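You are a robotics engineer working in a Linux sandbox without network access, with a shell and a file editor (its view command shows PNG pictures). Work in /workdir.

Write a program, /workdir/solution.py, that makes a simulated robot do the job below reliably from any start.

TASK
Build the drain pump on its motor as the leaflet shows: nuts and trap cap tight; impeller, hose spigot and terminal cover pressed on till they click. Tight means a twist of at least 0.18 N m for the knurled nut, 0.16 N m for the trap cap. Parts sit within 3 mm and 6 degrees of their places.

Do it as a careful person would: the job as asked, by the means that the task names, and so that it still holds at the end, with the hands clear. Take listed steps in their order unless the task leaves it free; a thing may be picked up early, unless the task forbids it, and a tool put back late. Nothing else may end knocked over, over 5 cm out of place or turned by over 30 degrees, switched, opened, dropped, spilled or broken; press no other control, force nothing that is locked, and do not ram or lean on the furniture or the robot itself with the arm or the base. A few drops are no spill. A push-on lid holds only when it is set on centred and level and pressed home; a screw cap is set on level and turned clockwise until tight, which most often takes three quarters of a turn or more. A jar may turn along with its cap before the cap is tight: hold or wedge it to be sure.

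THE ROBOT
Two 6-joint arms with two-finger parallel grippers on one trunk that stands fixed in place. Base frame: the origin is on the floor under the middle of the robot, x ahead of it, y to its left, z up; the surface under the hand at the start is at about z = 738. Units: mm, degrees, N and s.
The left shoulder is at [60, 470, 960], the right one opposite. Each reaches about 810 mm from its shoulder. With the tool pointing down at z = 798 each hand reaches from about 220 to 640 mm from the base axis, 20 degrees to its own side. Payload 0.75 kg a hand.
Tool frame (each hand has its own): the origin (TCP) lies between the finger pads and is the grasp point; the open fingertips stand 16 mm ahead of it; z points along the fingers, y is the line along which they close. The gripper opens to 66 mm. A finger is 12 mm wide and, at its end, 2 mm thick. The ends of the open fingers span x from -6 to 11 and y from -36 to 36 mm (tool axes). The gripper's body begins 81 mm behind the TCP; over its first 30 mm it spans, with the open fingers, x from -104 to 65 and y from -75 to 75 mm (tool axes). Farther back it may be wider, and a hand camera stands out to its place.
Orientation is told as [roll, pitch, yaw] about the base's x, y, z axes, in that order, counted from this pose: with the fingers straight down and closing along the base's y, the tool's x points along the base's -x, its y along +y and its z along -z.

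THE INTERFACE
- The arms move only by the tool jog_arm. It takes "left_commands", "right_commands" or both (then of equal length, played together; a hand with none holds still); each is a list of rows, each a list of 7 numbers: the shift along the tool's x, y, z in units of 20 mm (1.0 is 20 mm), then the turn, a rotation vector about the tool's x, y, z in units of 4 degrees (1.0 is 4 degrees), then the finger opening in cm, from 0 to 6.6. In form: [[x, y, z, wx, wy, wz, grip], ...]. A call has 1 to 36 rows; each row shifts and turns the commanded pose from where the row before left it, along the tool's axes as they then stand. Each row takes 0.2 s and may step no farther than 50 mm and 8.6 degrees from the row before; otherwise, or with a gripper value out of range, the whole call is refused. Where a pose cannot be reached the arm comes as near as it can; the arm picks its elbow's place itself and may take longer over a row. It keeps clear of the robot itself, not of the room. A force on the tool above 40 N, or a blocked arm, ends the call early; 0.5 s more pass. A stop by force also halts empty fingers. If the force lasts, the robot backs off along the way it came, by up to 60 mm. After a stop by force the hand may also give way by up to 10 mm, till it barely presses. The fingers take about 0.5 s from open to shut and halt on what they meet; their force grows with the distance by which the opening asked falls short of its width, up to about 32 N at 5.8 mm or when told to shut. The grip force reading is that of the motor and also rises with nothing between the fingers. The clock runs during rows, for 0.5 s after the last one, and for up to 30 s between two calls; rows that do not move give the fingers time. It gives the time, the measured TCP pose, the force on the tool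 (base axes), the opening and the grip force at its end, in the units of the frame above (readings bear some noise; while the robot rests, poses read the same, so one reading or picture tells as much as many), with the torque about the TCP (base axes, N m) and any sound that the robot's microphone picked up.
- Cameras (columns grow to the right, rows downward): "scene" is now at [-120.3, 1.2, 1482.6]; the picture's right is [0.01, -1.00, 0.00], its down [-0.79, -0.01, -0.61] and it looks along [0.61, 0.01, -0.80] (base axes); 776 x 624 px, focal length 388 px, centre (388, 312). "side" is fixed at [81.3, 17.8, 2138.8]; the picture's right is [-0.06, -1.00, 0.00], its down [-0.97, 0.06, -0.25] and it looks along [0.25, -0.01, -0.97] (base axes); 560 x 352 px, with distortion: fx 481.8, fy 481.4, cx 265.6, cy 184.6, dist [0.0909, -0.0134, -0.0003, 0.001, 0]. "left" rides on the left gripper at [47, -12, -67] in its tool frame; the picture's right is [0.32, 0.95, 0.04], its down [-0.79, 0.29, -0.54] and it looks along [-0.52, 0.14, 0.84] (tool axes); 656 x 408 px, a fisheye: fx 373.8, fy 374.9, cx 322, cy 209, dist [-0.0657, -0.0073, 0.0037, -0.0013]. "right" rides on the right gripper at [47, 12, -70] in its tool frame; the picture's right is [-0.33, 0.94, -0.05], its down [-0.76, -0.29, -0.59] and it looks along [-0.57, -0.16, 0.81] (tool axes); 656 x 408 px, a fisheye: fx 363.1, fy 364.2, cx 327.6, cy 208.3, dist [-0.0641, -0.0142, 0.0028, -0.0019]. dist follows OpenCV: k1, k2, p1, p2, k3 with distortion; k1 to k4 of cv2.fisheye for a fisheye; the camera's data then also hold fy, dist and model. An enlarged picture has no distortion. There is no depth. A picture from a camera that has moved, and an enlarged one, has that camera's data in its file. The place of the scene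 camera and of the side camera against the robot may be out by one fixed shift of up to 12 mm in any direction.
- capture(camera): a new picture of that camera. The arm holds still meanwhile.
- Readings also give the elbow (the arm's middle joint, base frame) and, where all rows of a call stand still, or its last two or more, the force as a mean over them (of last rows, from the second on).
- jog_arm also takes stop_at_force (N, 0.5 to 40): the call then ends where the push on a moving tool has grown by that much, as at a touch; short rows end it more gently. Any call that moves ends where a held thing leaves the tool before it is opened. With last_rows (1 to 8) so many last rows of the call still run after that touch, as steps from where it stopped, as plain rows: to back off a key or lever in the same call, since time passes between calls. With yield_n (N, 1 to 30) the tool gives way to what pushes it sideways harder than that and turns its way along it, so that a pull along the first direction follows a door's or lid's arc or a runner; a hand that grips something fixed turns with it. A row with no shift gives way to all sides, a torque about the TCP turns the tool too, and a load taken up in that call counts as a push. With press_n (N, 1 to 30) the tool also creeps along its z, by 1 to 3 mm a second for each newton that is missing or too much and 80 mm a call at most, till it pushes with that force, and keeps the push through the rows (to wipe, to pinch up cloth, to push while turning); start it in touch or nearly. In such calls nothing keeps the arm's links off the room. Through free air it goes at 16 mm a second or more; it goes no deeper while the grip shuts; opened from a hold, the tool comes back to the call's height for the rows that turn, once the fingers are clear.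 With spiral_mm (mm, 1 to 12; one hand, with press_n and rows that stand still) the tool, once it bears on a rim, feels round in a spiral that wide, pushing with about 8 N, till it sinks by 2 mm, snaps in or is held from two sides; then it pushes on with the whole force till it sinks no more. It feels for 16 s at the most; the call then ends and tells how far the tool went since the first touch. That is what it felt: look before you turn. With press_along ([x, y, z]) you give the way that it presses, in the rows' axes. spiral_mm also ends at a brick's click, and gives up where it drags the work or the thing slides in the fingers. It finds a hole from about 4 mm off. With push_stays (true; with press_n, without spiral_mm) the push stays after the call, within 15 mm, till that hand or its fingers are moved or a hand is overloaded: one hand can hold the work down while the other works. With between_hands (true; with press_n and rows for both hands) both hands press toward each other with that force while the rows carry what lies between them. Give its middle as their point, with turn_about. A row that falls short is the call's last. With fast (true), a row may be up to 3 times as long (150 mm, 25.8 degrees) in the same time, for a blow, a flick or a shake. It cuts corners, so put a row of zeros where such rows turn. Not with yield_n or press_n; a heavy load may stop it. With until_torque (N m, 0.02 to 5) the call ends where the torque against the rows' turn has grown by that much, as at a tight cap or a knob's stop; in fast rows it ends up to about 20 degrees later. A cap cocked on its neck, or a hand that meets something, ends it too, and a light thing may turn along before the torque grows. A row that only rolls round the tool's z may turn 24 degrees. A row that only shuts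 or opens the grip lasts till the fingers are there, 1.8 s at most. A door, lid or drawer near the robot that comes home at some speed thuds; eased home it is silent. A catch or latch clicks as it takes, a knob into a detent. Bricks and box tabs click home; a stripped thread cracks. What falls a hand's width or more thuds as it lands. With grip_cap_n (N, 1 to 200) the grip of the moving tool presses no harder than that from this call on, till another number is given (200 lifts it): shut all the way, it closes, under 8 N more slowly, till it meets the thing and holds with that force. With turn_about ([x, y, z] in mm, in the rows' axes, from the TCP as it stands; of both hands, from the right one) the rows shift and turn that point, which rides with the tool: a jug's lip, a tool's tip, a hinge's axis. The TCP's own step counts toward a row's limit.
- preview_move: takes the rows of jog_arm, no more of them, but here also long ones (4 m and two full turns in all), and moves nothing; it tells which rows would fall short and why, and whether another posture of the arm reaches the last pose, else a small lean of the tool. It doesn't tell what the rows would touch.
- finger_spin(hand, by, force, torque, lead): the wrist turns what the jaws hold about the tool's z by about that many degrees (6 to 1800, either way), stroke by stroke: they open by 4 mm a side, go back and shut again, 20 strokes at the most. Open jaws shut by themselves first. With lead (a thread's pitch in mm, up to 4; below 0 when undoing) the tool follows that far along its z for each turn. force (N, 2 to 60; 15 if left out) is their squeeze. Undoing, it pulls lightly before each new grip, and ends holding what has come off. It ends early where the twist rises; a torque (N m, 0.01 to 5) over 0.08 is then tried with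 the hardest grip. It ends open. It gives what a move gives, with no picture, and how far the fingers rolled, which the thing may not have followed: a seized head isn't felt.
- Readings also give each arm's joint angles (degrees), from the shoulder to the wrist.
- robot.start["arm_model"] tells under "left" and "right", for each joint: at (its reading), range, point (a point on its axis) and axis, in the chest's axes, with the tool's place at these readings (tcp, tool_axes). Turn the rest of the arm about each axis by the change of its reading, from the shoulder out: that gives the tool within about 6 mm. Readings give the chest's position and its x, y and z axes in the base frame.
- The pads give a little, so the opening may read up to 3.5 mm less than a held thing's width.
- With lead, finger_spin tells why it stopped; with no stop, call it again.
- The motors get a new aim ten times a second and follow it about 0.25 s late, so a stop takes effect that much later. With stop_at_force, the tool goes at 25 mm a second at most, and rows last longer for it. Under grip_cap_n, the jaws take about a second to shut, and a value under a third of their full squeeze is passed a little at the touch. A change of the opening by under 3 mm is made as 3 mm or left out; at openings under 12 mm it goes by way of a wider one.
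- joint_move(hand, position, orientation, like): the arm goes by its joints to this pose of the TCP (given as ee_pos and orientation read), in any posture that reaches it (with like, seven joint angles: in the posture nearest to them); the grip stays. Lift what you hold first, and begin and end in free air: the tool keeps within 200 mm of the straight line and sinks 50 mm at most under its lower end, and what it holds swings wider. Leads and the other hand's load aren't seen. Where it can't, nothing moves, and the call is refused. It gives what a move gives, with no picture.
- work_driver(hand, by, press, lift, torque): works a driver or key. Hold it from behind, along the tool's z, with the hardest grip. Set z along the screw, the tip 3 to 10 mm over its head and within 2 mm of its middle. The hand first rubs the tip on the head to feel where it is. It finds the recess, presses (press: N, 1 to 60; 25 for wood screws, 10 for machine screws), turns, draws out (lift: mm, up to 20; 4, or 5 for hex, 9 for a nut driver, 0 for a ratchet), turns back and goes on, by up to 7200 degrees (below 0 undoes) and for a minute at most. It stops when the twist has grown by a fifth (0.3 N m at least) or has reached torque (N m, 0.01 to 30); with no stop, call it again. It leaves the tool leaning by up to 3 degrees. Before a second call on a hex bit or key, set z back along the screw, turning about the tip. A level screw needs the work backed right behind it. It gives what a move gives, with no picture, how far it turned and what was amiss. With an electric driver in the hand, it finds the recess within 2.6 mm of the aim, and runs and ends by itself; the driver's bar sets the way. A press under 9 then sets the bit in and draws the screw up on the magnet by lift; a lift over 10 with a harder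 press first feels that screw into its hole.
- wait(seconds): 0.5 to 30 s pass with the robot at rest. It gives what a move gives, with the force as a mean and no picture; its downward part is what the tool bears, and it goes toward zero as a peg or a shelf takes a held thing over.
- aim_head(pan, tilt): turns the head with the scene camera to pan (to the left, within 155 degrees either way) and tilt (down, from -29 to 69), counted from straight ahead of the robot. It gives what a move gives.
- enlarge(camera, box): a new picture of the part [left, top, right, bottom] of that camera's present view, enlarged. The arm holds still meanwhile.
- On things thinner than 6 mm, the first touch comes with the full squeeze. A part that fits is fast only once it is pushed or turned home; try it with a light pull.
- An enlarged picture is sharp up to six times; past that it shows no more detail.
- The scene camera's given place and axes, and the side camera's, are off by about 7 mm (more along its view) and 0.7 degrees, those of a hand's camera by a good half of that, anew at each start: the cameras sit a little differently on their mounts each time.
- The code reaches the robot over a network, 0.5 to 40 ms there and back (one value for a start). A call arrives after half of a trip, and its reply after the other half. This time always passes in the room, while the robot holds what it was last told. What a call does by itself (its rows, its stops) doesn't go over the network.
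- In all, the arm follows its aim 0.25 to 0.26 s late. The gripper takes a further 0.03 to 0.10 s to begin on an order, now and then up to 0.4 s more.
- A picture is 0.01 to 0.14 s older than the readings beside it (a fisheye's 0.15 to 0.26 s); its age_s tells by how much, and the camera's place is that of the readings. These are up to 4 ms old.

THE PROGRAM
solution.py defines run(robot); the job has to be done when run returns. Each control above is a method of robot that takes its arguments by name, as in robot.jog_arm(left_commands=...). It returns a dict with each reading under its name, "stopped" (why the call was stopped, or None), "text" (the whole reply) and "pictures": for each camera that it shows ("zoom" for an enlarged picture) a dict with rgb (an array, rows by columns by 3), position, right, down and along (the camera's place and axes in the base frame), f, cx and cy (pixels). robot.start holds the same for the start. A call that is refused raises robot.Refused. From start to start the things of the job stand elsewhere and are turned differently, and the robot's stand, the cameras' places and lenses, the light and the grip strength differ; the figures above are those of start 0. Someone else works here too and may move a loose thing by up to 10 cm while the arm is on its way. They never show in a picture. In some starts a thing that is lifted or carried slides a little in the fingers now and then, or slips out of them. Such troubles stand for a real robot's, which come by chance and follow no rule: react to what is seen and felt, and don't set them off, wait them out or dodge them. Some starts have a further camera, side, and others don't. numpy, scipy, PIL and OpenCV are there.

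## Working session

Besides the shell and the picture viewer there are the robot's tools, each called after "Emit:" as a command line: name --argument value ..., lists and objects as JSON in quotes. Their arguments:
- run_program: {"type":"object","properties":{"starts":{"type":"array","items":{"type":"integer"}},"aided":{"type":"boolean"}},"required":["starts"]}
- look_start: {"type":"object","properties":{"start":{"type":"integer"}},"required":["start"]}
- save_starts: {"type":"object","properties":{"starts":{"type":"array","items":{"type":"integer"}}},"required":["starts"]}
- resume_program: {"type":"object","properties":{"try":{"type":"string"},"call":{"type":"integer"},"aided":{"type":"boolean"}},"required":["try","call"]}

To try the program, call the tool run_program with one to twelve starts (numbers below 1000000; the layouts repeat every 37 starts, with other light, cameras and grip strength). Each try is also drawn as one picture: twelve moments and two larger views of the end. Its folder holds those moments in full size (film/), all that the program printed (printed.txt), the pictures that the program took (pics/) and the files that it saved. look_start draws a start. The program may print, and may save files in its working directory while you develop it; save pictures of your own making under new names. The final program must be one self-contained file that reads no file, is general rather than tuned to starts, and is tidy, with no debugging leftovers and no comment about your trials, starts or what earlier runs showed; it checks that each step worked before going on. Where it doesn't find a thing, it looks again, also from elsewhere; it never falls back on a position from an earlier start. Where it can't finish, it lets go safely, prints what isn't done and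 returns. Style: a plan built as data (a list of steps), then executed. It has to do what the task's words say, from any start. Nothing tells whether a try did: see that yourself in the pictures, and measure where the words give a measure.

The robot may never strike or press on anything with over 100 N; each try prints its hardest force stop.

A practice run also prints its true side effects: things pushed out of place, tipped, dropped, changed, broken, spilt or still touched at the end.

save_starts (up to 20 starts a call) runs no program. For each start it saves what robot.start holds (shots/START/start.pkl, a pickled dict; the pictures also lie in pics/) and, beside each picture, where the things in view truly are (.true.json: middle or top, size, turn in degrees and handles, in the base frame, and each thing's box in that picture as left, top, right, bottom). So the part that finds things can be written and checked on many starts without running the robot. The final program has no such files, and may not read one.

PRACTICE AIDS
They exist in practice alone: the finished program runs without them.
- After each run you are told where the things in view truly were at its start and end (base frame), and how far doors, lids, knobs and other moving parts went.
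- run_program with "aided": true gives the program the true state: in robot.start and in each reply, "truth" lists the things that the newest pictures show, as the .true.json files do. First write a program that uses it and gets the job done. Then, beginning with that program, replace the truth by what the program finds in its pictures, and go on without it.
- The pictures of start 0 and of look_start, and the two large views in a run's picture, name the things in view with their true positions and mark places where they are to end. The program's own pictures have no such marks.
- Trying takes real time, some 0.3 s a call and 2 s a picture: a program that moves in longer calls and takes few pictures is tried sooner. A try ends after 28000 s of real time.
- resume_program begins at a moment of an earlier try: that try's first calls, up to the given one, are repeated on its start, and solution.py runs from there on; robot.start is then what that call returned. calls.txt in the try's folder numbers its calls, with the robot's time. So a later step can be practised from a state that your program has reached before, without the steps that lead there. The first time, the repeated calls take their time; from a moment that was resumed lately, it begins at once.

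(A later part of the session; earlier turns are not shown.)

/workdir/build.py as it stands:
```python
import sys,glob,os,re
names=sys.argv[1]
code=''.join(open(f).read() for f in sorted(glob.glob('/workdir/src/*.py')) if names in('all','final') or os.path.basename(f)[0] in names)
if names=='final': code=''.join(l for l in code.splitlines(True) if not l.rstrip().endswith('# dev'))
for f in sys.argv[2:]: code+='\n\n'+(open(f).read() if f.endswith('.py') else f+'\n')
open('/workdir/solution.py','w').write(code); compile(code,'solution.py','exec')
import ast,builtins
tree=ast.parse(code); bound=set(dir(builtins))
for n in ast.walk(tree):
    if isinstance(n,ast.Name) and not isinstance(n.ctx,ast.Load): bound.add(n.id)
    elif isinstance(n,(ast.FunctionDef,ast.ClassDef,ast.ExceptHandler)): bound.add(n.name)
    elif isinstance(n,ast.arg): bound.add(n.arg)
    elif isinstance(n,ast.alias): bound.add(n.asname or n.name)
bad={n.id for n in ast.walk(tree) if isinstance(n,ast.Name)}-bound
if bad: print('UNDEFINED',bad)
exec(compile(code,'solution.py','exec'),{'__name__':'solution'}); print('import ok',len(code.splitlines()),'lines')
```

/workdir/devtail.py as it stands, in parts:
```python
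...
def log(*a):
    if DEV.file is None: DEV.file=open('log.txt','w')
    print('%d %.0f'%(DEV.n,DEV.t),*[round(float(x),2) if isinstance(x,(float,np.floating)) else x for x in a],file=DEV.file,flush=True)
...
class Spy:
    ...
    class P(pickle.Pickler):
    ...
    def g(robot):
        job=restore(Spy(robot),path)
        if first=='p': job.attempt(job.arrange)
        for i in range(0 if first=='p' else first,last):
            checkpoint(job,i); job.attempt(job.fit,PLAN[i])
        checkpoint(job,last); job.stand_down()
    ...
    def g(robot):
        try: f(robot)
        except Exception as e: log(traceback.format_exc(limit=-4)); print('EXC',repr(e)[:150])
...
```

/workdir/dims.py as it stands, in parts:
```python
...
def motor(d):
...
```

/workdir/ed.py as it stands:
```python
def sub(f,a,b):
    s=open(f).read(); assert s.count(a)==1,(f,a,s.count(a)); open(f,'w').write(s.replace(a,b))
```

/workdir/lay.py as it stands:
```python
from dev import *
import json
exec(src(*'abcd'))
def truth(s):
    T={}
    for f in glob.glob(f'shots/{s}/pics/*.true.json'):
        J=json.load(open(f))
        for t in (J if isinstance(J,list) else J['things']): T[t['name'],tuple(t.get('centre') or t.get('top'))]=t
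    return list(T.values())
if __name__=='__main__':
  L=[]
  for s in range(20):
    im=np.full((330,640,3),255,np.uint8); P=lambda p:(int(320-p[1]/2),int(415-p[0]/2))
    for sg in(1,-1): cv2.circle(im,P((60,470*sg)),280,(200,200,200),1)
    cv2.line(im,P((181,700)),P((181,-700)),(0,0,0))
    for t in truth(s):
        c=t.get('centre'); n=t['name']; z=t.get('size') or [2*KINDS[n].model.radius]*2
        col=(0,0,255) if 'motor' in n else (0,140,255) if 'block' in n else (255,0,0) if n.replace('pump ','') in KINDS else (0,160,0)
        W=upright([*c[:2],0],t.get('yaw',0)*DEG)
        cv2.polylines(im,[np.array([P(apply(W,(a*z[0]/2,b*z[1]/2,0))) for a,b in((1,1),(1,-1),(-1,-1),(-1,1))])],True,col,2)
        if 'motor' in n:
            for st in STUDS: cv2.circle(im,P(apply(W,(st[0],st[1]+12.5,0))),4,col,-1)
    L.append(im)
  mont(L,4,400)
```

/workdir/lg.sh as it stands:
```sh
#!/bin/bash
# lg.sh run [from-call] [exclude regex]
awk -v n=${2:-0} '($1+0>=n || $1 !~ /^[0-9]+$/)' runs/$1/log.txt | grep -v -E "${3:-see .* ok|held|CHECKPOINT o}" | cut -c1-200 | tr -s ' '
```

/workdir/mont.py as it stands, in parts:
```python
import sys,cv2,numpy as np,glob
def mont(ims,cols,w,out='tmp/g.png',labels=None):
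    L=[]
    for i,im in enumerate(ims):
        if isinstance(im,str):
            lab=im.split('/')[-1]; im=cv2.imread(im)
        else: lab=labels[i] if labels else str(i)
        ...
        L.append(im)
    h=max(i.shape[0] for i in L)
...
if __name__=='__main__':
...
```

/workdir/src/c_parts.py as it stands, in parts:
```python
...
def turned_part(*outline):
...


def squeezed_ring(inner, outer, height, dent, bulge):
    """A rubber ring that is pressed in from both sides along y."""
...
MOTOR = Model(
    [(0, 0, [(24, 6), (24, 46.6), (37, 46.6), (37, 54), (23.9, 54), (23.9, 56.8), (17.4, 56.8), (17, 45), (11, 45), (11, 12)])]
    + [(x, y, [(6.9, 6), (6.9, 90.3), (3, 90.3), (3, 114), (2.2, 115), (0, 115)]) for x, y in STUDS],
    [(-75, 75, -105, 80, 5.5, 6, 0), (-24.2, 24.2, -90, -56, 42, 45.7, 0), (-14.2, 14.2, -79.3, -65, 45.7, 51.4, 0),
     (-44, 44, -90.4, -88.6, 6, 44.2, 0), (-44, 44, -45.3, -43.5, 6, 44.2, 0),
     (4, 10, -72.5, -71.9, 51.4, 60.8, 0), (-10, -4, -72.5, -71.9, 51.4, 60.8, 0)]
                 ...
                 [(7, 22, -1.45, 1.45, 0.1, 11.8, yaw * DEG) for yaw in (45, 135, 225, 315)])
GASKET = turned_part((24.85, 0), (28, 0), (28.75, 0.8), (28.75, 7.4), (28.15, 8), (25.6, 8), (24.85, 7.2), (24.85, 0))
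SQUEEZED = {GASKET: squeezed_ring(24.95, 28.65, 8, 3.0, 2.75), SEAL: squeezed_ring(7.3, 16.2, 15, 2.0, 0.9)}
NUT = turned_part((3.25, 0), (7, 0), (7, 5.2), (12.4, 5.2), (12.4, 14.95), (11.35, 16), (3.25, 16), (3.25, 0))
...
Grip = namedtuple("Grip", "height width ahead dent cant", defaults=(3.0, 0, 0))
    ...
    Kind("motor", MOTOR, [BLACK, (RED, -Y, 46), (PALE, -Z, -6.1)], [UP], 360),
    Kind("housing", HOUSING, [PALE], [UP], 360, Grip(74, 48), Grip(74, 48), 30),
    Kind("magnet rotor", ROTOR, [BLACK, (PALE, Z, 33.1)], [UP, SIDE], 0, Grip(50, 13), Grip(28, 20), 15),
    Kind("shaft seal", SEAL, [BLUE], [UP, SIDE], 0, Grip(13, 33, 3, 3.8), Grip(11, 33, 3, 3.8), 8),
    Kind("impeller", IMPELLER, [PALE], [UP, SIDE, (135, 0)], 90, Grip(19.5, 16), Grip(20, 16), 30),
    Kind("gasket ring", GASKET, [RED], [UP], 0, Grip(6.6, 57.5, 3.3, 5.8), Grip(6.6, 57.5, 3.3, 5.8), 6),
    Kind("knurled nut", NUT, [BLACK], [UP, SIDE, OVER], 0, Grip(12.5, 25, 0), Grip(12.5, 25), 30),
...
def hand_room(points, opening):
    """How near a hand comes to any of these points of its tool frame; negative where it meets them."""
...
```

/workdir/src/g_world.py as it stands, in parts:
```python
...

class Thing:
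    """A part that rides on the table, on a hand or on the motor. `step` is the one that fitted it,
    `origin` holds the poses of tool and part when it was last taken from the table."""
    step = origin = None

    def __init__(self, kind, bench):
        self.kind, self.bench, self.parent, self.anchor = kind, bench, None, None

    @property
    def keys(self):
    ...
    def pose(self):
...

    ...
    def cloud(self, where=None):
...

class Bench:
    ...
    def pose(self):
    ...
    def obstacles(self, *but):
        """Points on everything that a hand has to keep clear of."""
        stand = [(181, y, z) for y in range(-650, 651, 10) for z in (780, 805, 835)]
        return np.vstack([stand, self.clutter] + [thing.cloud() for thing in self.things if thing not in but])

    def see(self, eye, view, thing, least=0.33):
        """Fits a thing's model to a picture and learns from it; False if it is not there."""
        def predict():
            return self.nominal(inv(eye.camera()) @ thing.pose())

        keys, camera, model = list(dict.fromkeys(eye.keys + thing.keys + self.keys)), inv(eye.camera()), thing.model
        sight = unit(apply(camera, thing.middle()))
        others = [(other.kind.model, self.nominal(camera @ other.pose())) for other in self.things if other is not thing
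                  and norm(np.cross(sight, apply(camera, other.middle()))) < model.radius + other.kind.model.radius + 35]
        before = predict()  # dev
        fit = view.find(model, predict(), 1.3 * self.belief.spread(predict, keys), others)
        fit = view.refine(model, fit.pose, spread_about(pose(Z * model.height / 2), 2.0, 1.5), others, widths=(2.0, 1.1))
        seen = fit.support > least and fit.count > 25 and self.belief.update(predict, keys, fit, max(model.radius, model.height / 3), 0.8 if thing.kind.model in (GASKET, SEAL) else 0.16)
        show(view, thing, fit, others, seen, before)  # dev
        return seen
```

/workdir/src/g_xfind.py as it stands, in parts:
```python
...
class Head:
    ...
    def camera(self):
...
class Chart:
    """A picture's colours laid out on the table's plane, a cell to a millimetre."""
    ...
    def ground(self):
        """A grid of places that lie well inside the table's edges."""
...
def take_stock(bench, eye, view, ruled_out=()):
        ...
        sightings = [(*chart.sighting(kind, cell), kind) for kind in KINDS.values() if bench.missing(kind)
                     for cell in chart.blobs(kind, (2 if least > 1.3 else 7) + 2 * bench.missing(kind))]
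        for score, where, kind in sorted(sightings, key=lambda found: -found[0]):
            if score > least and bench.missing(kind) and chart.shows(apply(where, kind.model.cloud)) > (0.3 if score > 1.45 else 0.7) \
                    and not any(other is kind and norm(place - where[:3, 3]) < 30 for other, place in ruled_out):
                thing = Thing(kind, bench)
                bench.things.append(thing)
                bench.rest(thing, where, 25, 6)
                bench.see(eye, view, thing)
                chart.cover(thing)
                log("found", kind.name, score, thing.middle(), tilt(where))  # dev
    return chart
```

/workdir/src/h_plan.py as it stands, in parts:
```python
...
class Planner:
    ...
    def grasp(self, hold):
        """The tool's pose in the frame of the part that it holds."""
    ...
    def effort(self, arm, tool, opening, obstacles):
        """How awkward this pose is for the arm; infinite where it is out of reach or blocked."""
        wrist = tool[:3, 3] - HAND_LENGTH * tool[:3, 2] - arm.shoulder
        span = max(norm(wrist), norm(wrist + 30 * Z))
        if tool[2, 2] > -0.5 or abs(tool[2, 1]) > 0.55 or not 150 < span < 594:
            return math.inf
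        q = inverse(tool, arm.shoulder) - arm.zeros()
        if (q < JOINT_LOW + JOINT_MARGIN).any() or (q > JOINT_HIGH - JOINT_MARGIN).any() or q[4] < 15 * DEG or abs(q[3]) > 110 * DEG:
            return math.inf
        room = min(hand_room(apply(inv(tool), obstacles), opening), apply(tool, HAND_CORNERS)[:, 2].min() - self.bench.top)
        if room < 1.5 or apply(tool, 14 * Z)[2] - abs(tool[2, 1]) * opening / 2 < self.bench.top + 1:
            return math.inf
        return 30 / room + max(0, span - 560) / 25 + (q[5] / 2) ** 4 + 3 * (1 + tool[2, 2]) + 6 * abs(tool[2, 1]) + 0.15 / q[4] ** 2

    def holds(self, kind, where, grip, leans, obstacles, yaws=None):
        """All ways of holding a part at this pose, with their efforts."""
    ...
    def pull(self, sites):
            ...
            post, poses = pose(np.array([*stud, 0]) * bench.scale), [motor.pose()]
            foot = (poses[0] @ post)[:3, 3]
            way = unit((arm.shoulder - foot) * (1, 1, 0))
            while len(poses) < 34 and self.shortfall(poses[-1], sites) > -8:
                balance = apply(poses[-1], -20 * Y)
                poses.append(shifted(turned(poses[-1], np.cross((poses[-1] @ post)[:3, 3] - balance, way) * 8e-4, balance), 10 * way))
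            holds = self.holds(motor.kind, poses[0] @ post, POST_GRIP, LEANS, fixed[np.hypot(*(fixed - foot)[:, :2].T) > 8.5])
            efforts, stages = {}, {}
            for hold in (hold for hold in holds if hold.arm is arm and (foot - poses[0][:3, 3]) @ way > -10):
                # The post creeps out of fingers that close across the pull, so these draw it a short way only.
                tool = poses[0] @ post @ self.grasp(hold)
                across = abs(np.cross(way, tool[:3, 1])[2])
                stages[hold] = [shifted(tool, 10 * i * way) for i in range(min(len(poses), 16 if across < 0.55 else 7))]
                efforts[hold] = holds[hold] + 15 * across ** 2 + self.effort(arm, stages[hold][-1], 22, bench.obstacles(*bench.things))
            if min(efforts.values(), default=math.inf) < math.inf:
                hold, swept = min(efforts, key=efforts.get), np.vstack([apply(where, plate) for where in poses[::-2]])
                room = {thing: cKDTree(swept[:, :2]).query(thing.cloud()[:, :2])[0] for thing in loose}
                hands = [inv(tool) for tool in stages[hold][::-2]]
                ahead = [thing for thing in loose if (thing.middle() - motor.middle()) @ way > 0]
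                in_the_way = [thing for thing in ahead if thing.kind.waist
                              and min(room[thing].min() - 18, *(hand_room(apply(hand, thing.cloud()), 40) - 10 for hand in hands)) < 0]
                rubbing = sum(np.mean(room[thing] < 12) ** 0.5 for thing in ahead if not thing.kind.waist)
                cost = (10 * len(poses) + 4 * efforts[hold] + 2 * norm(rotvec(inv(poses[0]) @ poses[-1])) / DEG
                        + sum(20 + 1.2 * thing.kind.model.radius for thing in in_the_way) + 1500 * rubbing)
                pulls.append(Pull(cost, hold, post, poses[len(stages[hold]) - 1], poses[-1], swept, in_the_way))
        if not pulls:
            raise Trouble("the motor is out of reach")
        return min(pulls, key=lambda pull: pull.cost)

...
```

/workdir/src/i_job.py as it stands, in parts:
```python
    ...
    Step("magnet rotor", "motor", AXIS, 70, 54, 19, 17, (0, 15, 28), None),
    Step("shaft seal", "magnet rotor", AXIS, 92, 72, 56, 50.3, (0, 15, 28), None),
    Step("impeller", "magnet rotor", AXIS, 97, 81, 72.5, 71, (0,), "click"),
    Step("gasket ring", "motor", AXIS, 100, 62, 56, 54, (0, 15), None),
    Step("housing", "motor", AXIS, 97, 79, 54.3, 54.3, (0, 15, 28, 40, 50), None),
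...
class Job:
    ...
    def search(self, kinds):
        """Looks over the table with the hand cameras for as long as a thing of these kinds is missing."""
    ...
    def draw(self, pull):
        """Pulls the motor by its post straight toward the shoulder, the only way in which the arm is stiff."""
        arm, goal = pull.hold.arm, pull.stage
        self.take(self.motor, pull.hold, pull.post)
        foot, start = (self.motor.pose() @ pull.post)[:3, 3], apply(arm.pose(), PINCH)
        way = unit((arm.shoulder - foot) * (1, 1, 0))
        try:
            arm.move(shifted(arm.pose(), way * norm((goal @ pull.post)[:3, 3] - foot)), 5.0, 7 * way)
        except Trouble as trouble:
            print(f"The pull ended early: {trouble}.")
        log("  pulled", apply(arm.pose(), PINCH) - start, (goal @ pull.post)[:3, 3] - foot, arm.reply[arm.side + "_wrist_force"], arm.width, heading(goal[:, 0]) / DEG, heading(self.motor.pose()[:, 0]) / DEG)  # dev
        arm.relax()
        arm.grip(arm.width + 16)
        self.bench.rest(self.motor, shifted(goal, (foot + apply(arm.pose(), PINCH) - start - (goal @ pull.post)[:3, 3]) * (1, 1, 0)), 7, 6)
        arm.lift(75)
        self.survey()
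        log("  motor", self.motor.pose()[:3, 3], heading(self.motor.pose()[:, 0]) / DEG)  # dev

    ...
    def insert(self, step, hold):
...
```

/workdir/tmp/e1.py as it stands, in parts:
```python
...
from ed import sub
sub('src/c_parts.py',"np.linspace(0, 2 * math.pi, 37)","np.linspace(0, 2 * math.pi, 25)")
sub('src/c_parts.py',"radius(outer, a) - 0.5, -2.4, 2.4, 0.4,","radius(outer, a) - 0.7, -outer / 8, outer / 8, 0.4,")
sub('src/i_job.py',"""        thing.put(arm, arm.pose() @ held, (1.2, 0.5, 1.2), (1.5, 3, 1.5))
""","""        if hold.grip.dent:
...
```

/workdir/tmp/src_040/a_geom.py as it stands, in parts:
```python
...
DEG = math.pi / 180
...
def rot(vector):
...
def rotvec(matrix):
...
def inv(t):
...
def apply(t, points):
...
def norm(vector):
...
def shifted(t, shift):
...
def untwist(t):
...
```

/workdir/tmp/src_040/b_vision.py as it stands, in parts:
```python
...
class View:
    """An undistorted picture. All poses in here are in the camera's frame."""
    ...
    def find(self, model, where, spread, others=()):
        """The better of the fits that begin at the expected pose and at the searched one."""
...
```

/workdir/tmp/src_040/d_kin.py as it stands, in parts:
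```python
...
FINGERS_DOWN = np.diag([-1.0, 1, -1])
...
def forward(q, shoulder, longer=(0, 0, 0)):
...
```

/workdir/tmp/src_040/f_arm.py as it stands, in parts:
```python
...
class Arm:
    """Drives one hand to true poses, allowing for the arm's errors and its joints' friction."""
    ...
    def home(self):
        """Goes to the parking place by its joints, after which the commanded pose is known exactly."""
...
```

```bash
cd /workdir && ./lg.sh 046_start16 950 "see .* (motor|magnet|shaft|housing|knurled|check|coin|trap|impeller|terminal|rotor|gasket).* ok|found" | cut -c1-150 | tail -n +5| head -44; sed -n '985,1003p' runs/046_start16/calls.txt | cut -c1-200; ./lg.sh 046_start10 0 "settle" | grep -E "nut" | cut -c1-120 | head -24
```

```text
950 1272 take hose spigot right 62 330 (21, 33, 3.0, 0, 0)
954 1286 see 134 hose spigot ok 0.71 381 [ 0.6 -0.1 -2.3 -0.9 -0. 0. ] range 0.27 Bench 128
957 1291 settle 3 [0.24 0.2 0.24] [-0.03 -0.24 -0.33 -0.25 -0.11 0.14]
958 1293 at [ 3.96 -5.39 -3.27]
959 1294 width 28.6 30.68 33.2
964 1307 see 135 hose spigot ok 0.7 381 [ 4.1 -2.8 1.5 -0.9 0.3 0. ] range 5.22 Arm 97
964 1307 held [13.57 -0.15 25.02] [-50.13 0.69 -27.73]
966 1311 settle 2 [-0.26 -0.55 0.09] [-0.02 -0.11 0.14 -0.02 -0.03 0. ]
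970 1315 hop hose spigot [ 522.83 -430.94 754.16] [ 522. -432. 738.77] [0. 0. 1.] (52, 90, Grip(height=21, width=33, ahead=3.0, dent=0, cant=0))
970 1315 take hose spigot right 52 330 (21, 33, 3.0, 0, 0)
974 1319 see 136 hose spigot ok 0.8 490 [-0.6 -0.1 -0.3 -0.1 0.1 0. ] range -0.32 Bench 139
975 1321 settle 1 [ 0.34 0.9 -0.36] [-0.08 -0.03 0.03 0. 0.06 0.03]
976 1323 at [-2.13 -0.63 -2. ]
977 1324 width 28.8 30.68 32.7
981 1332 see 137 hose spigot ok 0.7 446 [ 0.1 -0.1 0.2 -0.3 -0.2 0. ] range 0.01 Arm 97
981 1332 held [21.12 0.07 24.07] [-45.26 -0.17 -35.14]
982 1334 settle 1 [-0.78 -0.72 -0.49] [-0.01 0.05 -0.23 0.01 0.13 0.06]
986 1339 take hose spigot right 0 255 (40, 22, 3.0, 0, 0)
990 1346 see 138 hose spigot ok 0.64 593 [-0.3 -0.6 1. 0. 0.3 0. ] range -0.52 Bench 165
991 1348 settle 1 [ 0.35 0.05 -0.75] [ 0.01 0.01 -0.12 -0.05 0.14 0.05]
992 1349 at [ 0.29 -0.86 -0.06]
993 1350 width 18.2 20.45 32.8
997 1357 see 139 hose spigot ok 0.76 254 [-0. 0.2 1. -0.1 0.1 -0. ] range -0.95 Arm 127
997 1357 held [ 2.97 0.08 46.98] [ 0.26 -0.16 -57.29]
998 1359 settle 1 [ 0.08 -1.22 -1.34] [ 0.01 -0.05 -0.06 0.04 0.03 0.03]
1000 1360 see 140 hose spigot ok 0.79 257 [ 0. 0.1 0.4 -0. 0. -0. ] range -0.39 Arm 126
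1000 1360 held [ 3.01 0.08 46.79] [ 0.3 -0.17 -57.29]
1003 1365 settle 2 [ 0.44 -0.21 -0.78] [ 0.1 0.09 -0.17 -0.03 0.14 0.13]
1004 1367 lowered [ 0.18 -0.23 1.48] -0.1
1005 1368 push 4 [ 3.33 2.35 -1.52] [-4.5, -1.9, 9.5]
1006 1369 push 7 [ 5.66 4.05 -3.45] [-5.2, -0.5, 15.7]
1007 1370 push 10 [ 7.86 6.66 -5.25] [0.7, 6.2, 24.9]
1008 1371 push 13 [ 9.07 7.83 -5.85] [1.2, 6.0, 30.1]
1009 1372 ! jog_arm {'stopped': 'stopped in row 2 (right hand): the force on the tool passed its limit at 40 N (the readings are from after the stop);
1009 1372 TROUBLE the right arm was stopped in row 2 (right hand): the force on the tool passed its limit at 40 N (the readings are from after the sto
1010 1372 MOVED check valve [270.0, -155.0, 831.0] tilt 7 by 11.73
1010 1372 MOVED knurled nut [310.0, -113.0, 841.0] tilt 7 by 11.68
1010 1372 MOVED knurled nut [379.0, -172.0, 849.0] tilt 7 by 14.3
1010 1372 MOVED knurled nut [288.0, -209.0, 838.0] tilt 7 by 11.06
1011 1373 ! jog_arm {'stops so far': '1, the hardest at 40 N'}
1012 1375 ! jog_arm {'stops so far': '1, the hardest at 40 N'}
1013 1380 ! jog_arm {'stops so far': '1, the hardest at 40 N'}
1014 1382 ! jog_arm {'stops so far': '1, the hardest at 40 N'}
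1015 1383 ! jog_arm {'stops so far': '1, the hardest at 40 N'}
985 1337.6 s jog_arm
986 1339.1 s jog_arm
987 1344.0 s jog_arm
988 1345.2 s jog_arm
989 1346.2 s wait
990 1346.2 s enlarge
991 1348.0 s jog_arm
992 1349.3 s jog_arm
993 1350.4 s jog_arm
994 1351.5 s jog_arm
995 1355.7 s jog_arm
996 1356.7 s wait
997 1356.7 s enlarge
998 1358.8 s jog_arm
999 1359.8 s wait
1000 1359.8 s enlarge
1001 1361.3 s jog_arm
1002 1363.0 s jog_arm
1003 1364.8 s jog_arm
11 6 see 1 knurled nut ok 0.78 72 [-3.9 -0.4 2.2 0.4 -1.6 0. ] range -0.49 Bench 842
11 6 found knurled nut 1.71 [338.75 12.41 747.21] 0.0
11 6 see 1 knurled nut ok 0.78 64 [-3.6 -1.1 0.3 -0.3 -0.3 0. ] range -0.29 Bench 928
11 6 found knurled nut 1.71 [451.27 212.73 747.2 ] 0.0
11 6 see 1 knurled nut ok 0.79 72 [ 1.2 -76.6 2.1 0.6 -1.6 -0.2] range -0.7 Bench 844
11 6 found knurled nut 1.7 [338.59 18.68 747.45] 0.0
58 100 see 14 knurled nut ok 0.85 59 [ 0.1 0.7 1. 0.3 -0.5 0. ] range -0.35 Bench 328
58 100 see 14 knurled nut ok 0.81 66 [-1.1 -0.2 1.9 0.4 -0. -0. ] range -0.67 Bench 329
72 125 see 17 knurled nut ok 0.72 80 [ 0.2 -0.4 2.5 -0.1 0.4 0.1] range -0.94 Bench 280
76 134 hop knurled nut [439.31 212.77 747.77] [426. 432. 738.96] [0. 0. 1.] (0, 0, Grip(height=12.5, width=25, ahead=3.0
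76 134 take knurled nut left 0 345 (12.5, 25, 3.0, 0, 0)
80 143 see 19 knurled nut ok 0.58 357 [-1.4 0.4 0.9 0.1 0.3 0. ] range -1.06 Bench 138
87 155 see 20 knurled nut ok 0.75 337 [ 0. -0.1 -0.1 -0.1 0.3 0. ] range 0.15 Arm 108
92 162 TROUBLE no way to move the knurled nut
93 162 MOVED knurled nut [326.0, 92.0, 749.0] tilt 0 by 77.01
107 172 see 21 knurled nut ok 0.79 69 [-0.3 0.2 1.3 0.6 -1.4 -0. ] range -0.17 Bench 842
107 172 see 21 knurled nut ok 0.79 60 [ 1.9 0.7 0.3 -0. -0.2 -0. ] range 0.11 Bench 989
111 178 see 22 knurled nut ok 0.71 92 [-1.7 -0.7 5.8 -0.6 0.2 0.1] range -2.52 Bench 245
111 178 TROUBLE no way to move the knurled nut
112 178 MOVED knurled nut [326.0, 92.0, 749.0] tilt 0 by 77.59
126 188 see 23 knurled nut ok 0.77 68 [-0.4 0.1 1.3 0.4 -1.4 -0. ] range -0.16 Bench 841
126 188 see 23 knurled nut ok 0.79 60 [-0. 0.1 0.4 0.3 -0. 0. ] range -0.03 Bench 990
130 194 see 24 knurled nut ok 0.74 91 [-1.3 -0.2 5.7 -0.6 -0.1 0.1] range -2.48 Bench 244
130 194 TROUBLE no way to move the knurled nut
```

```bash
cd /workdir && ls runs/046_start16/film | head -20; python - <<'E'
import cv2,glob
fs=sorted(glob.glob('runs/046_start16/v/*.jpg'))
big=[f for f in fs if cv2.imread(f).shape[1]>1500]
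print(big)
im=cv2.imread(big[-1]); print(im.shape)
cv2.imwrite('tmp/g.png',cv2.resize(im[:,300:-200],None,fx=0.55,fy=0.55,interpolation=cv2.INTER_AREA))
E
```

```text
00_0s.png
01_51s.png
02_136s.png
03_223s.png
04_384s.png
05_555s.png
06_682s.png
07_842s.png
08_1153s.png
09_1372s.png
10_1516s.png
11_1583s.png
['runs/046_start16/v/001.jpg', 'runs/046_start16/v/021.jpg', 'runs/046_start16/v/023.jpg', 'runs/046_start16/v/025.jpg', 'runs/046_start16/v/038.jpg', 'runs/046_start16/v/055.jpg', 'runs/046_start16/v/063.jpg', 'runs/046_start16/v/141.jpg', 'runs/046_start16/v/146.jpg', 'runs/046_start16/v/151.jpg']
(951, 2328, 3)
```

View /workdir/tmp/g.png

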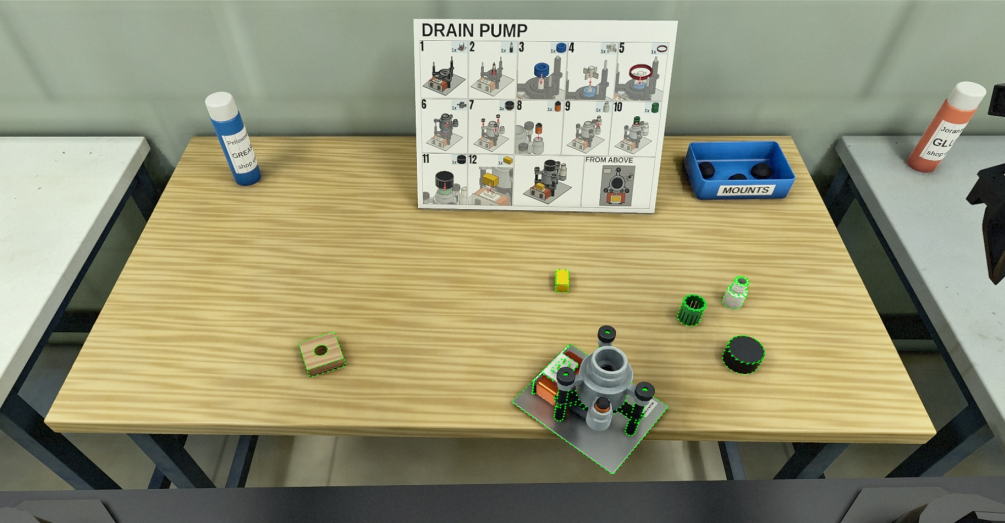

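```bash
cd /workdir && cat dry.py; cat s5.py; cat dev.py | head -60; grep -h -A3 "pulled" runs/046_*/log.txt runs/040_*/log.txt | grep pulled | cut -c1-150; grep -h " motor \[" runs/046_*/log.txt runs/040_*/log.txt | grep -v TRUTH
```

```text
from lay import *
import sys,time,types
exec(src())
def show(*a): pass
def log(*a): pass
class R: pass
def make(s,rng=None):
    r=R(); r.start=pickle.load(open(f'shots/{s}/start.pkl','rb')); job=Dry(r); b=job.bench
    T=truth(s)
    if rng:
        S=[t for t in T if t['name'] in KINDS and t['name'] not in('gasket ring','rotor block','trap cap')]
        for t,c in zip(S,rng.permutation([t['centre'] for t in S])): t['centre']=list(c+rng.normal(0,4,3)); t['yaw']=rng.uniform(0,360)
        tru(T,'pump motor')['yaw']+=180*rng.integers(2)+rng.uniform(-8,8); tru(T,'pump housing')['yaw']+=180*rng.integers(2)
        s=rng.uniform(0,99)
    m=tru(T,'pump motor'); sc=m['size'][1]/185
    job.belief.reset('bench',[sc,m['foot_top_z'][0]],[.004,1.5])
    b.ground=np.array(list(itertools.product(range(258,600,12),range(-480,481,12))),float)
    for t in T:
        n=t['name'].replace('pump ','')
        if n not in KINDS: continue
        th=b.motor if n=='motor' else Thing(KINDS[n],b); W=upright([*t['centre'][:2],b.top],t.get('yaw',0)*DEG)
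        if n=='motor': W=W@pose([0,12.5*sc,0])
        else: b.things.append(th)
        if n=='housing': W=W@pose([-5.8*sc,-12.8*sc,0])
        if n=='hose spigot': W=upright([*t['centre'][:2],b.top+16.5*sc],s*77*DEG)@pose([0,0,0],rot(Y*90*DEG))@pose([0,0,-26*sc])
        b.rest(th,W,1.5,1)
    return job
class Dry(Job):
    def pick(self,thing,hold): self.held=thing; self.out.append(hold.arm.side[0].upper()+('%d'%hold.lean if hold.lean else ''))
    def hop(self,thing,remaining,keep_out=None):
        try: pick,goal,place=self.planner.first_hop(thing,remaining,keep_out)
        except Trouble:
            im=draw(self); P=lambda p:(int(320-p[1]/2),int(345-p[0]/2)); ob=self.bench.obstacles(thing)
            cv2.circle(im,P(thing.middle()),6,(0,0,0),-1)
            for p in np.vstack(self.planner.spots(thing,ob)):
                H=self.planner.holds(thing.kind,self.planner.resting(thing,p,np.eye(3)),thing.kind.waist,CARRY_LEANS,ob)
                cv2.circle(im,P(p),2,[(99,99,99),(255,0,255),(0,160,0)][len({h.arm for h in H})],-1)
            F.append(im); self.out.append('picks%d'%len(self.planner.holds(thing.kind,thing.pose(),thing.kind.waist,CARRY_LEANS,ob))); raise
        self.bench.rest(thing,goal@upright((0,0,0),(place.yaw-pick.yaw)*DEG),1,1); self.out.append(pick.arm.side[0]+'%d'%pick.lean)
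    def draw(self,pull):
        m=self.bench.motor; W0=m.pose(); W=pull.stage
        self.bench.rest(m,W,1,1); self.out.append('PULL%s%d,lean%d,rot%d,c%d'%(pull.hold.arm.side[0],norm((W-W0)[:3,3]),pull.hold.lean,rotvec(inv(W0)@W)[2]/DEG,pull.cost))
def draw(job):
    im=np.full((260,640,3),255,np.uint8); P=lambda p:(int(320-p[1]/2),int(345-p[0]/2))
    for sg in(1,-1): cv2.circle(im,P((60,470*sg)),280,(200,200,200),1)
    for t in job.bench.things: cv2.polylines(im,[cv2.convexHull(np.array([P(p) for p in t.cloud()]))],True,(0,0,255) if t.kind.name=='motor' else (255,0,0) if t.kind.waist else (0,140,255),2)
    return im
L=[];F=[]
for s in [int(a) for a in sys.argv[1:]] or range(20):
    job=make(s%20,np.random.default_rng(s) if s>19 else None); job.out=[]; t0=time.time()
    try:
        job.bring_near(PLAN); job.make_room(PLAN); L.append(draw(job))
        for step in PLAN:
            job.out.append('|'+step.part.split()[-1][:3])
            try:
                hold=job.fetch(step); th=job.held
            except Trouble as e:
                if 'in sight' not in str(e): job.out.append('!!'+str(e))
                th=next((t for t in job.bench.things if t.loose and t.kind.name==step.part),None)
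                if not th: th=Thing(KINDS[step.part],job.bench); job.bench.things.append(th)
            th.put(job.motor,job.seat(step),1,1); th.step=step
    except Trouble as e: job.out.append('!!'+str(e))
    if len(sys.argv)<9 or '!!' in str(job.out): print(s,'%.0fs'%(time.time()-t0),' '.join(job.out),flush=True)
mont(F,3,500) if F else mont(L,4,400)
from lay import *
exec(src(*'abcdefg'))
def show(*a): pass
def log(*a): pass
M=[]
import time
for s in range(20):
    st=pickle.load(open(f'shots/{s}/start.pkl','rb')); view=View(st['pictures']['scene'])
    B=Belief(); b=Bench(B); h=Head(None,B); h.told=view.told
    ch=Chart(b,view,h.camera()); t0=time.time(); g=ch.ground()
    im=bgr(view.rgb,.7)
    for p in view.project(apply(inv(h.camera()),np.c_[g,0*g[:,0]+738])): 
        if 0<p[0]<im.shape[1]: im[int(p[1]),int(p[0])]=(255,0,0)
    y=int(view.project(apply(inv(h.camera()),(300,0,738)))[1])
    M.append(im[y-70:y+80,80:-80]); print(s,round(time.time()-t0,2),g[np.abs(g[:,1])<7][:,0].min(),end='; ')
mont(M,3,560)
import pickle,cv2,numpy as np,glob
from mont import mont
np.set_printoptions(precision=2,suppress=True,linewidth=170)
def load(s,run='004'):
    D=pickle.load(open(f'runs/{run}_start{s}/data.pkl','rb'))
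    for d in D:
        if 'pic' in d: d['pic']['rgb']=cv2.imdecode(d['pic']['rgb'],1)
    return D
def bgr(p,g=1): 
    im=(p['rgb'] if isinstance(p,dict) else p)[:,:,::-1].copy()
    return (255*(im/255.)**g).astype(np.uint8) if g!=1 else im
def tru(T,n): return [t for t in T if t['name']==n][0]
def pproj(c,P):
    d=np.array(P)-c['position']; return np.stack([c['cx']+c['f']*d@c['right']/(d@c['along']),c['cy']+c['f']*d@c['down']/(d@c['along'])],-1)
import os
def src(*names):
    return '\n'.join(open(f).read() for f in sorted(glob.glob('/workdir/src/*.py')) if not names or os.path.basename(f)[0] in names)
def overlay(view,items,g=0.6,k=1,crop=None,others=()):
    im=bgr(view.rgb,g)
    U=[view.samples(m,T,others,5/k)[0] for m,T in items]
    o=np.zeros(2)
    if crop and len(U[0]):
        lo=np.maximum(U[0].min(0)-crop,0).astype(int); hi=(U[0].max(0)+crop).astype(int); im=im[lo[1]:hi[1],lo[0]:hi[0]]; o=lo
    im=cv2.resize(im,None,fx=k,fy=k,interpolation=cv2.INTER_CUBIC)
    for uv,c in zip(U,[(0,255,0),(255,0,255),(0,255,255),(255,255,0)]*9):
        for p in (uv-o+0.5)*k-0.5: cv2.circle(im,(int(p[0]*16),int(p[1]*16)),12,c,-1,cv2.LINE_AA,4)
    return im
143 234   pulled [-112.67  -93.01   -2.71] [-115.69  -74.56    0.19] [15.1, 8.4, -0.2] 13.8 64.16 87.49
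112 176   pulled [-49.23 -47.73  -3.1 ] [-38.47 -46.99  -0.  ] [13.4, 18.0, -2.6] 12.6 131.49 129.02
134 212   pulled [-107.54 -117.33   -1.86] [ -97.22 -114.98   -0.11] [12.0, 10.9, -3.9] 12.6 134.25 129.61
157 245   pulled [-43.47 -41.91  -2.03] [-33.69 -37.2   -0.53] [9.2, 11.6, -2.2] 12.6 137.11 136.99
133 228   pulled [-43.48 -48.14   0.09] [-43.7  -42.07   1.31] [18.6, 11.3, -3.2] 12.2 41.14 44.01
190 320   pulled [-115.71 -111.9    -5.17] [-105.2  -107.68    0.44] [10.0, 16.1, -3.3] 12.5 29.24 28.15
211 344   pulled [-28.11 -27.48  -1.18] [-22.28 -20.77   0.11] [12.3, 13.3, -3.4] 12.5 38.13 39.07
60 97   pulled [-24.26 -47.17  -3.24] [-13.56 -42.08   0.02] [10.2, 16.9, -4.0] 14.8 97.32 87.12
61 104   pulled [-36.87 -39.43  -3.06] [-27.02 -35.44   0.1 ] [12.2, 13.6, -0.3] 14.7 -7.62 -14.09
126 215   pulled [ -77.95 -112.53    0.3 ] [ -73.83 -106.86   -0.02] [11.2, 13.9, -1.2] 13.4 -108.96 -109.2
77 129   pulled [-84.96 -92.12  -6.24] [-74.2  -68.15  -0.16] [11.8, 12.2, 0.5] 13.8 73.37 90.52
146 252   pulled [-109.25   88.97   -6.59] [-97.86  65.34   0.39] [12.0, -9.6, 0.0] 14.8 109.01 84.79
114 179   pulled [-58.12 -55.34  -7.92] [-37.92 -47.22  -1.01] [14.0, 18.8, 1.5] 12.6 131.67 129.18
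138 214   pulled [-117.62 -125.67   -3.18] [ -95.46 -116.31   -0.24] [11.3, 13.0, 2.0] 13.4 133.34 126.6
159 241   pulled [-38.49 -38.92  -3.67] [-17.45 -25.01  -2.57] [11.7, 13.0, 1.7] 13.4 131.97 130.53
150 251   pulled [-50.25 -51.28   1.51] [-42.92 -41.81   1.32] [20.8, 13.3, 5.4] 12.9 40.87 43.69
187 306   pulled [-109.07 -118.18  -20.86] [-105.17 -106.99   -0.  ] [2.1, 2.3, -0.6] 0.0 32.14 33.28
210 338   pulled [-58.03 -60.53  -1.41] [-41.47 -42.81  -0.02] [11.7, 14.7, -0.9] 13.3 37.96 39.94
61 104   pulled [-31.56 -63.51  -7.55] [-13.42 -43.78  -0.13] [11.1, 15.3, -0.2] 15.6 98.53 87.12
61 106   pulled [-47.26 -49.42  -5.2 ] [-26.76 -36.27  -0.09] [13.1, 14.8, 0.3] 15.1 -6.91 -14.2
156 246   motor [ 390.42 -140.81  737.32] 78.57
125 187   motor [494.53 -10.4  737.21] 129.58
147 224   motor [ 382.41 -122.38  737.29] 137.1
170 257   motor [ 338.17 -164.51  737.35] 137.1
146 239   motor [524.85  27.98 729.8 ] 28.13
203 330   motor [405.45 -80.06 729.94] 39.05
224 354   motor [ 376.86 -107.62  729.91] 39.47
73 111   motor [330.3  -75.73 741.55] 98.28
74 114   motor [ 394.03 -135.14  735.42] -3.79
139 227   motor [350.69 -96.01 732.61] -115.18
90 142   motor [325.42 -93.36 739.85] 79.0
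159 264   motor [377.89 144.89 740.19] 97.33
127 189   motor [493.18 -22.36 732.27] 126.78
151 224   motor [ 373.11 -147.45  732.28] 130.9
172 253   motor [ 337.52 -182.21  732.4 ] 132.71
163 262   motor [517.02  28.03 726.05] 33.49
200 318   motor [416.25 -61.5  726.22] 40.01
223 348   motor [ 356.61 -121.78  726.18] 42.13
74 116   motor [323.41 -88.29 740.37] 102.02
74 116   motor [ 385.05 -145.54  733.73] -3.51
```

```bash
cd /workdir && cat > exp8.py <<'E'
def experiment(robot):
    job=Job(robot)
    for arm in job.arms:
        arm.home(); job.parked.add(arm)
    arm=job.arms[1]; first=True
    for y in (-410,-150):
      for yaw in (0,45,90,135,160):
        out=[]
        for x in (225,245,265,285,305,325):
            T=pose((x,y,860),rot(Z*(yaw*DEG))@FINGERS_DOWN)
            st=untwist(inv(arm.sent)@T); rows=[[*(st[:3]/20),*(st[3:]/DEG/4),3.5]]+[[0,0,4/20,0,0,0,3.5]]*30
            r=robot.preview_move(right_commands=[[float(v) for v in row] for row in rows])
            t=r['text']
            if x==245 and yaw==90: log(t[:700]); log({k:v for k,v in r.items() if not k.startswith(('left','right','chest','head','text'))})
            import re
            m=re.search(r'[Rr]ows? (\d+)',t); out.append(860-4*(int(m.group(1))-1) if m else None)
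        log(y,yaw,out)
E
python build.py all devtail.py exp8.py "run=guarded(spied(experiment))"
```

```text
import ok 1850 lines
```

Emit:
run_program --starts '[4]' --aided true

```text
start 4: the program ran to its end; ended at 5 s after 62 calls; force stops 0; side effects: none; picture: runs/047_start4/film.png
truly, at the start (base frame, mm): pump motor middle [415.0, 23.0, 790.0], turned -109.0 degrees; magnet rotor middle [285.0, 290.0, 765.0], turned 141.0 degrees; shaft seal middle [418.0, 421.0, 740.0]; gasket ring middle [306.0, 370.0, 737.0]; pump housing middle [507.0, 201.0, 770.0], turned 134.0 degrees; check valve middle [403.0, -171.0, 746.0], turned 7.0 degrees; coin strainer middle [439.0, -333.0, 753.0], turned 174.0 degrees; impeller middle [246.0, -410.0, 744.0], turned 88.0 degrees; knurled nut middle [558.0, -93.0, 741.0], turned 8.0 degrees; knurled nut middle [403.0, -130.0, 741.0], turned -134.0 degrees; knurled nut middle [261.0, -64.0, 741.0], turned 26.0 degrees; hose spigot middle [312.0, -171.0, 749.0], turned 126.0 degrees; trap cap middle [340.0, -365.0, 747.0], turned -89.0 degrees; terminal cover middle [625.0, 315.0, 743.0], turned 73.0 degrees; rotor block middle [359.0, 214.0, 743.0], turned -128.0 degrees; rubber mount middle [674.0, -539.0, 746.0], turned -47.0 degrees
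truly, at the end (base frame, mm): pump motor middle [415.0, 23.0, 790.0], turned -109.0 degrees; magnet rotor middle [285.0, 290.0, 765.0], turned 141.0 degrees; shaft seal middle [418.0, 421.0, 740.0]; gasket ring middle [306.0, 370.0, 737.0]; pump housing middle [507.0, 201.0, 770.0], turned 134.0 degrees; check valve middle [403.0, -171.0, 746.0], turned 7.0 degrees; coin strainer middle [439.0, -333.0, 753.0], turned 174.0 degrees; impeller middle [246.0, -410.0, 744.0], turned 88.0 degrees; knurled nut middle [558.0, -93.0, 741.0], turned 8.0 degrees; knurled nut middle [403.0, -130.0, 741.0], turned -134.0 degrees; knurled nut middle [261.0, -64.0, 741.0], turned 26.0 degrees; hose spigot middle [312.0, -171.0, 749.0], turned 126.0 degrees; trap cap middle [340.0, -365.0, 747.0], turned -89.0 degrees; terminal cover middle [625.0, 315.0, 743.0], turned 73.0 degrees; rotor block middle [359.0, 214.0, 743.0], turned -128.0 degrees
```

```bash
cd /workdir && cut -c1-600 runs/047_start4/log.txt | head -40
```

```text
8 4 -410 0 [760, None, None, None, None, None]
14 4 -410 45 [808, None, None, None, None, None]
16 4 right hand would fall short: row 26, 27, 28, 29, 30, 31 (row 26: the arm would meet the robot's body; short by 3.0 mm and 0.0 degrees; no clear posture reaches the last pose from here; it does with the tool turned by [-11.0, 11.0, 0.0] degrees about the base axes)
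16 4 {'stopped': None, 'truth': [{'name': 'pump motor', 'centre': [415.0, 23.0, 790.0], 'size': [147.0, 182.0, 113.0], 'yaw': -109.0, 'tilt': 0, 'foot_top_z': [733.0, 846.0]}, {'name': 'magnet rotor', 'centre': [285.0, 290.0, 765.0], 'size': [20.0, 20.0, 63.0], 'yaw': 141.0, 'tilt': 0, 'foot_top_z': [733.0, 796.0]}, {'name': 'shaft seal', 'centre': [418.0, 421.0, 740.0], 'corners': [[429.0, 411.0, 733.0], [428.0, 432.0, 733.0], [407.0, 431.0, 733.0], [407.0, 410.0, 733.0]], 'top_z': 747.0}, {'name': 'gasket ring', 'centre': [306.0, 370.0, 737.0], 'corners': [[333.0, 362.0, 741.0], [314.0, 397.
20 4 -410 90 [824, 760, None, None, None, None]
26 4 -410 135 [824, None, None, None, None, None]
32 4 -410 160 [800, 780, None, None, None, None]
38 4 -150 0 [760, None, None, None, None, None]
44 4 -150 45 [808, None, None, None, None, None]
46 4 right hand would fall short: row 26, 27, 28, 29, 30, 31 (row 26: the arm would meet the robot's body; short by 3.0 mm and 0.0 degrees; no clear posture reaches the last pose from here; it does with the tool turned by [-11.0, 11.0, 0.0] degrees about the base axes)
46 4 {'stopped': None, 'truth': [{'name': 'pump motor', 'centre': [415.0, 23.0, 790.0], 'size': [147.0, 182.0, 113.0], 'yaw': -109.0, 'tilt': 0, 'foot_top_z': [733.0, 846.0]}, {'name': 'magnet rotor', 'centre': [285.0, 290.0, 765.0], 'size': [20.0, 20.0, 63.0], 'yaw': 141.0, 'tilt': 0, 'foot_top_z': [733.0, 796.0]}, {'name': 'shaft seal', 'centre': [418.0, 421.0, 740.0], 'corners': [[429.0, 411.0, 733.0], [428.0, 432.0, 733.0], [407.0, 431.0, 733.0], [407.0, 410.0, 733.0]], 'top_z': 747.0}, {'name': 'gasket ring', 'centre': [306.0, 370.0, 737.0], 'corners': [[333.0, 362.0, 741.0], [314.0, 397.
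50 4 -150 90 [816, 760, None, None, None, None]
56 4 -150 135 [808, None, None, None, None, None]
62 4 -150 160 [None, None, None, None, None, None]
```

```bash
cd /workdir && cat > tmp/e2.py <<'E'
import sys; sys.path.insert(0,'/workdir')
from ed import sub
# stand
sub('src/g_world.py',"""class Thing:
""","""STAND = np.array([(181, y, z) for y in range(-650, 651, 10) for z in (780, 805, 835)], float)


class Thing:
""")
sub('src/g_world.py',"""        stand = [(181, y, z) for y in range(-650, 651, 10) for z in (780, 805, 835)]
        return np.vstack([stand, self.clutter]""","""        return np.vstack([STAND, self.clutter]""")
sub('src/h_plan.py',"""        if room < 1.5 or apply""","""        if tool[0, 3] < 340:
            # The robot keeps its hands off its own stand by its readings, not by their true place.
            room = min(room, hand_room(apply(inv(forward(q, arm.shoulder)), STAND), Arm.WIDE) - 8)
        if room < 1.5 or apply""")
# twins
sub('src/g_world.py',"""    def see(self, eye, view, thing, least=0.33):""","""    def see(self, eye, view, thing, least=0.33, search=True):""")
sub('src/g_world.py',"""        fit = view.find(model, predict(),""","""        fit = (view.find if search else view.refine)(model, predict(),""")
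sub('src/g_xfind.py',"""                bench.see(eye, view, thing)
""","""                bench.see(eye, view, thing, search=False)
""")
# grips
sub('src/c_parts.py',"Grip(74, 48), Grip(74, 48)","Grip(75.3, 48), Grip(75.3, 48)")
sub('src/c_parts.py',"GASKET = turned_part((24.85, 0), (28, 0), (28.75, 0.8), (28.75, 7.4), (28.15, 8), (25.6, 8), (24.85, 7.2), (24.85, 0))",
 "GASKET = turned_part((25, 0), (28.2, 0), (28.95, 0.8), (28.95, 7.4), (28.35, 8), (25.75, 8), (25, 7.2), (25, 0))")
sub('src/c_parts.py',"squeezed_ring(24.95, 28.65, 8, 3.0, 2.75)","squeezed_ring(25.1, 28.85, 8, 3.0, 2.9)")
sub('src/c_parts.py',"Grip(6.6, 57.5, 3.3, 5.8), Grip(6.6, 57.5, 3.3, 5.8), 6)","Grip(6.8, 58, 3.3, 6), Grip(6.8, 58, 3.3, 6), 10)")
sub('src/c_parts.py',"Grip(11, 33, 3, 3.8), 8)","Grip(11, 33, 3, 3.8), 10)")
# pull
sub('src/h_plan.py',"""            for hold in (hold for hold in holds if hold.arm is arm and (foot - poses[0][:3, 3]) @ way > -10):
                # The post creeps out of fingers that close across the pull, so these draw it a short way only.
                tool = poses[0] @ post @ self.grasp(hold)
                across = abs(np.cross(way, tool[:3, 1])[2])
                stages[hold] = [shifted(tool, 10 * i * way) for i in range(min(len(poses), 16 if across < 0.55 else 7))]
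                efforts[hold] = holds[hold] + 15 * across ** 2 + self.effort(arm, stages[hold][-1], 22, bench.obstacles(*bench.things))
""","""            for hold in (hold for hold in holds if hold.arm is arm and (foot - poses[0][:3, 3]) @ way > -47):
                # The post creeps out of fingers that close across the pull, so these draw it a short way only.
                tool = poses[0] @ post @ self.grasp(hold)
                across = abs(np.cross(way, tool[:3, 1])[2])
                count = sum(norm(rotvec(inv(poses[0]) @ where)) < 28 * DEG for where in poses[:16 if across < 0.55 else 7])
                stages[hold] = [shifted(tool, 10 * i * way) for i in range(count)]
                swung = motor.cloud(poses[count - 1])[np.hypot(*(MOTOR.cloud[:, :2] - stud).T) > 8.5]
                efforts[hold] = holds[hold] + 15 * across ** 2 + self.effort(arm, stages[hold][-1], 22, np.vstack([swung, bench.obstacles(*bench.things)]))
""")
sub('src/h_plan.py',"""                cost = (10 * len(poses) + 4 * efforts[hold] + 2 * norm(rotvec(inv(poses[0]) @ poses[-1])) / DEG
""","""                overhang = cKDTree(bench.ground).query(apply(poses[-1], plate)[:, :2])[0].max()
                cost = (10 * len(poses) + 4 * efforts[hold] + 1.5 * norm(rotvec(inv(poses[0]) @ poses[-1])) / DEG + 0.12 * max(0, overhang - 30) ** 2
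""")
sub('src/i_job.py',"5.0, 7 * way)","5.0, 4 * way)")
sub('src/i_job.py',"""AXIS, 92, 72, 56, 50.3, (0, 15, 28), None)""","""AXIS, 92, 72, 56, 50.3, (0, 15), None)""")
sub('src/i_job.py',"""AXIS, 100, 62, 56, 54, (0, 15), None)""","""AXIS, 100, 62, 58, 54, (0,), "centre")""")
sub('dry.py',"""    b.ground=np.array(list(itertools.product(range(258,600,12),range(-480,481,12))),float)
""","""    view=View(r.start['pictures']['scene']); job.head.told=view.told; b.ground=Chart(b,view,job.head.camera()).ground()
""")
sub('dry.py',"""    for t in job.bench.things: cv2.poly""","""    for p in job.bench.ground: cv2.circle(im,P(p),1,(170,220,170),-1)
    for t in job.bench.things: cv2.poly""")
sub('dry.py',"if len(sys.argv)<9 or '!!' in str(job.out): print(s,'%.0fs'%(time.time()-t0),' '.join(job.out),flush=True)","o=' '.join(job.out); print(s,'%.0fs'%(time.time()-t0),o if '!!' in o or os.environ.get('V') else o.split('|')[0],flush=True)")
E
python tmp/e2.py && time python dry.py
```

```text
0 11s r0 r0 r0 r0 r0 PULLr113,lean15,rot-23,c204 
1 11s r0 PULLr85,lean0,rot21,c149 
2 7s PULLr33,lean0,rot10,c83 
3 3s PULLr30,lean0,rot5,c76 
4 6s r-40 r0 r15 r0 PULLr120,lean0,rot0,c192 
5 11s r0 PULLr104,lean0,rot-21,c225 
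6 7s PULLr81,lean0,rot-10,c145 
7 5s l0 PULLl88,lean34,rot25,c190 
8 7s PULLr76,lean15,rot21,c155 
9 6s r0 r0 r0 PULLr81,lean0,rot-6,c130 
10 11s l0 l0 l0 PULLl104,lean0,rot23,c189 
11 15s l0 l0 l0 PULLl142,lean28,rot-24,c241 
12 8s PULLr68,lean0,rot-15,c138 
13 5s r0 r0 PULLr153,lean15,rot-10,c337 PULLr18,lean0,rot3,c120 
14 11s r0 PULLr82,lean0,rot-7,c130 
15 5s l-40 r0 PULLr152,lean28,rot-6,c597 PULLr19,lean0,rot2,c370 
16 10s r0 r0 r0 PULLr60,lean46,rot12,c414 PULLr59,lean34,rot12,c297 PULLr97,lean15,rot21,c187 
17 4s PULLl19,lean0,rot4,c213 
18 6s r0 r0 PULLr92,lean0,rot-8,c143 
19 9s r0 r0 r0 r0 r90 PULLr59,lean46,rot-2,c491 PULLr67,lean40,rot20,c339 PULLr88,lean28,rot25,c209 PULLr32,lean0,rot8,c83 
real	2m41.881s
user	2m40.310s
sys	0m1.178s
```

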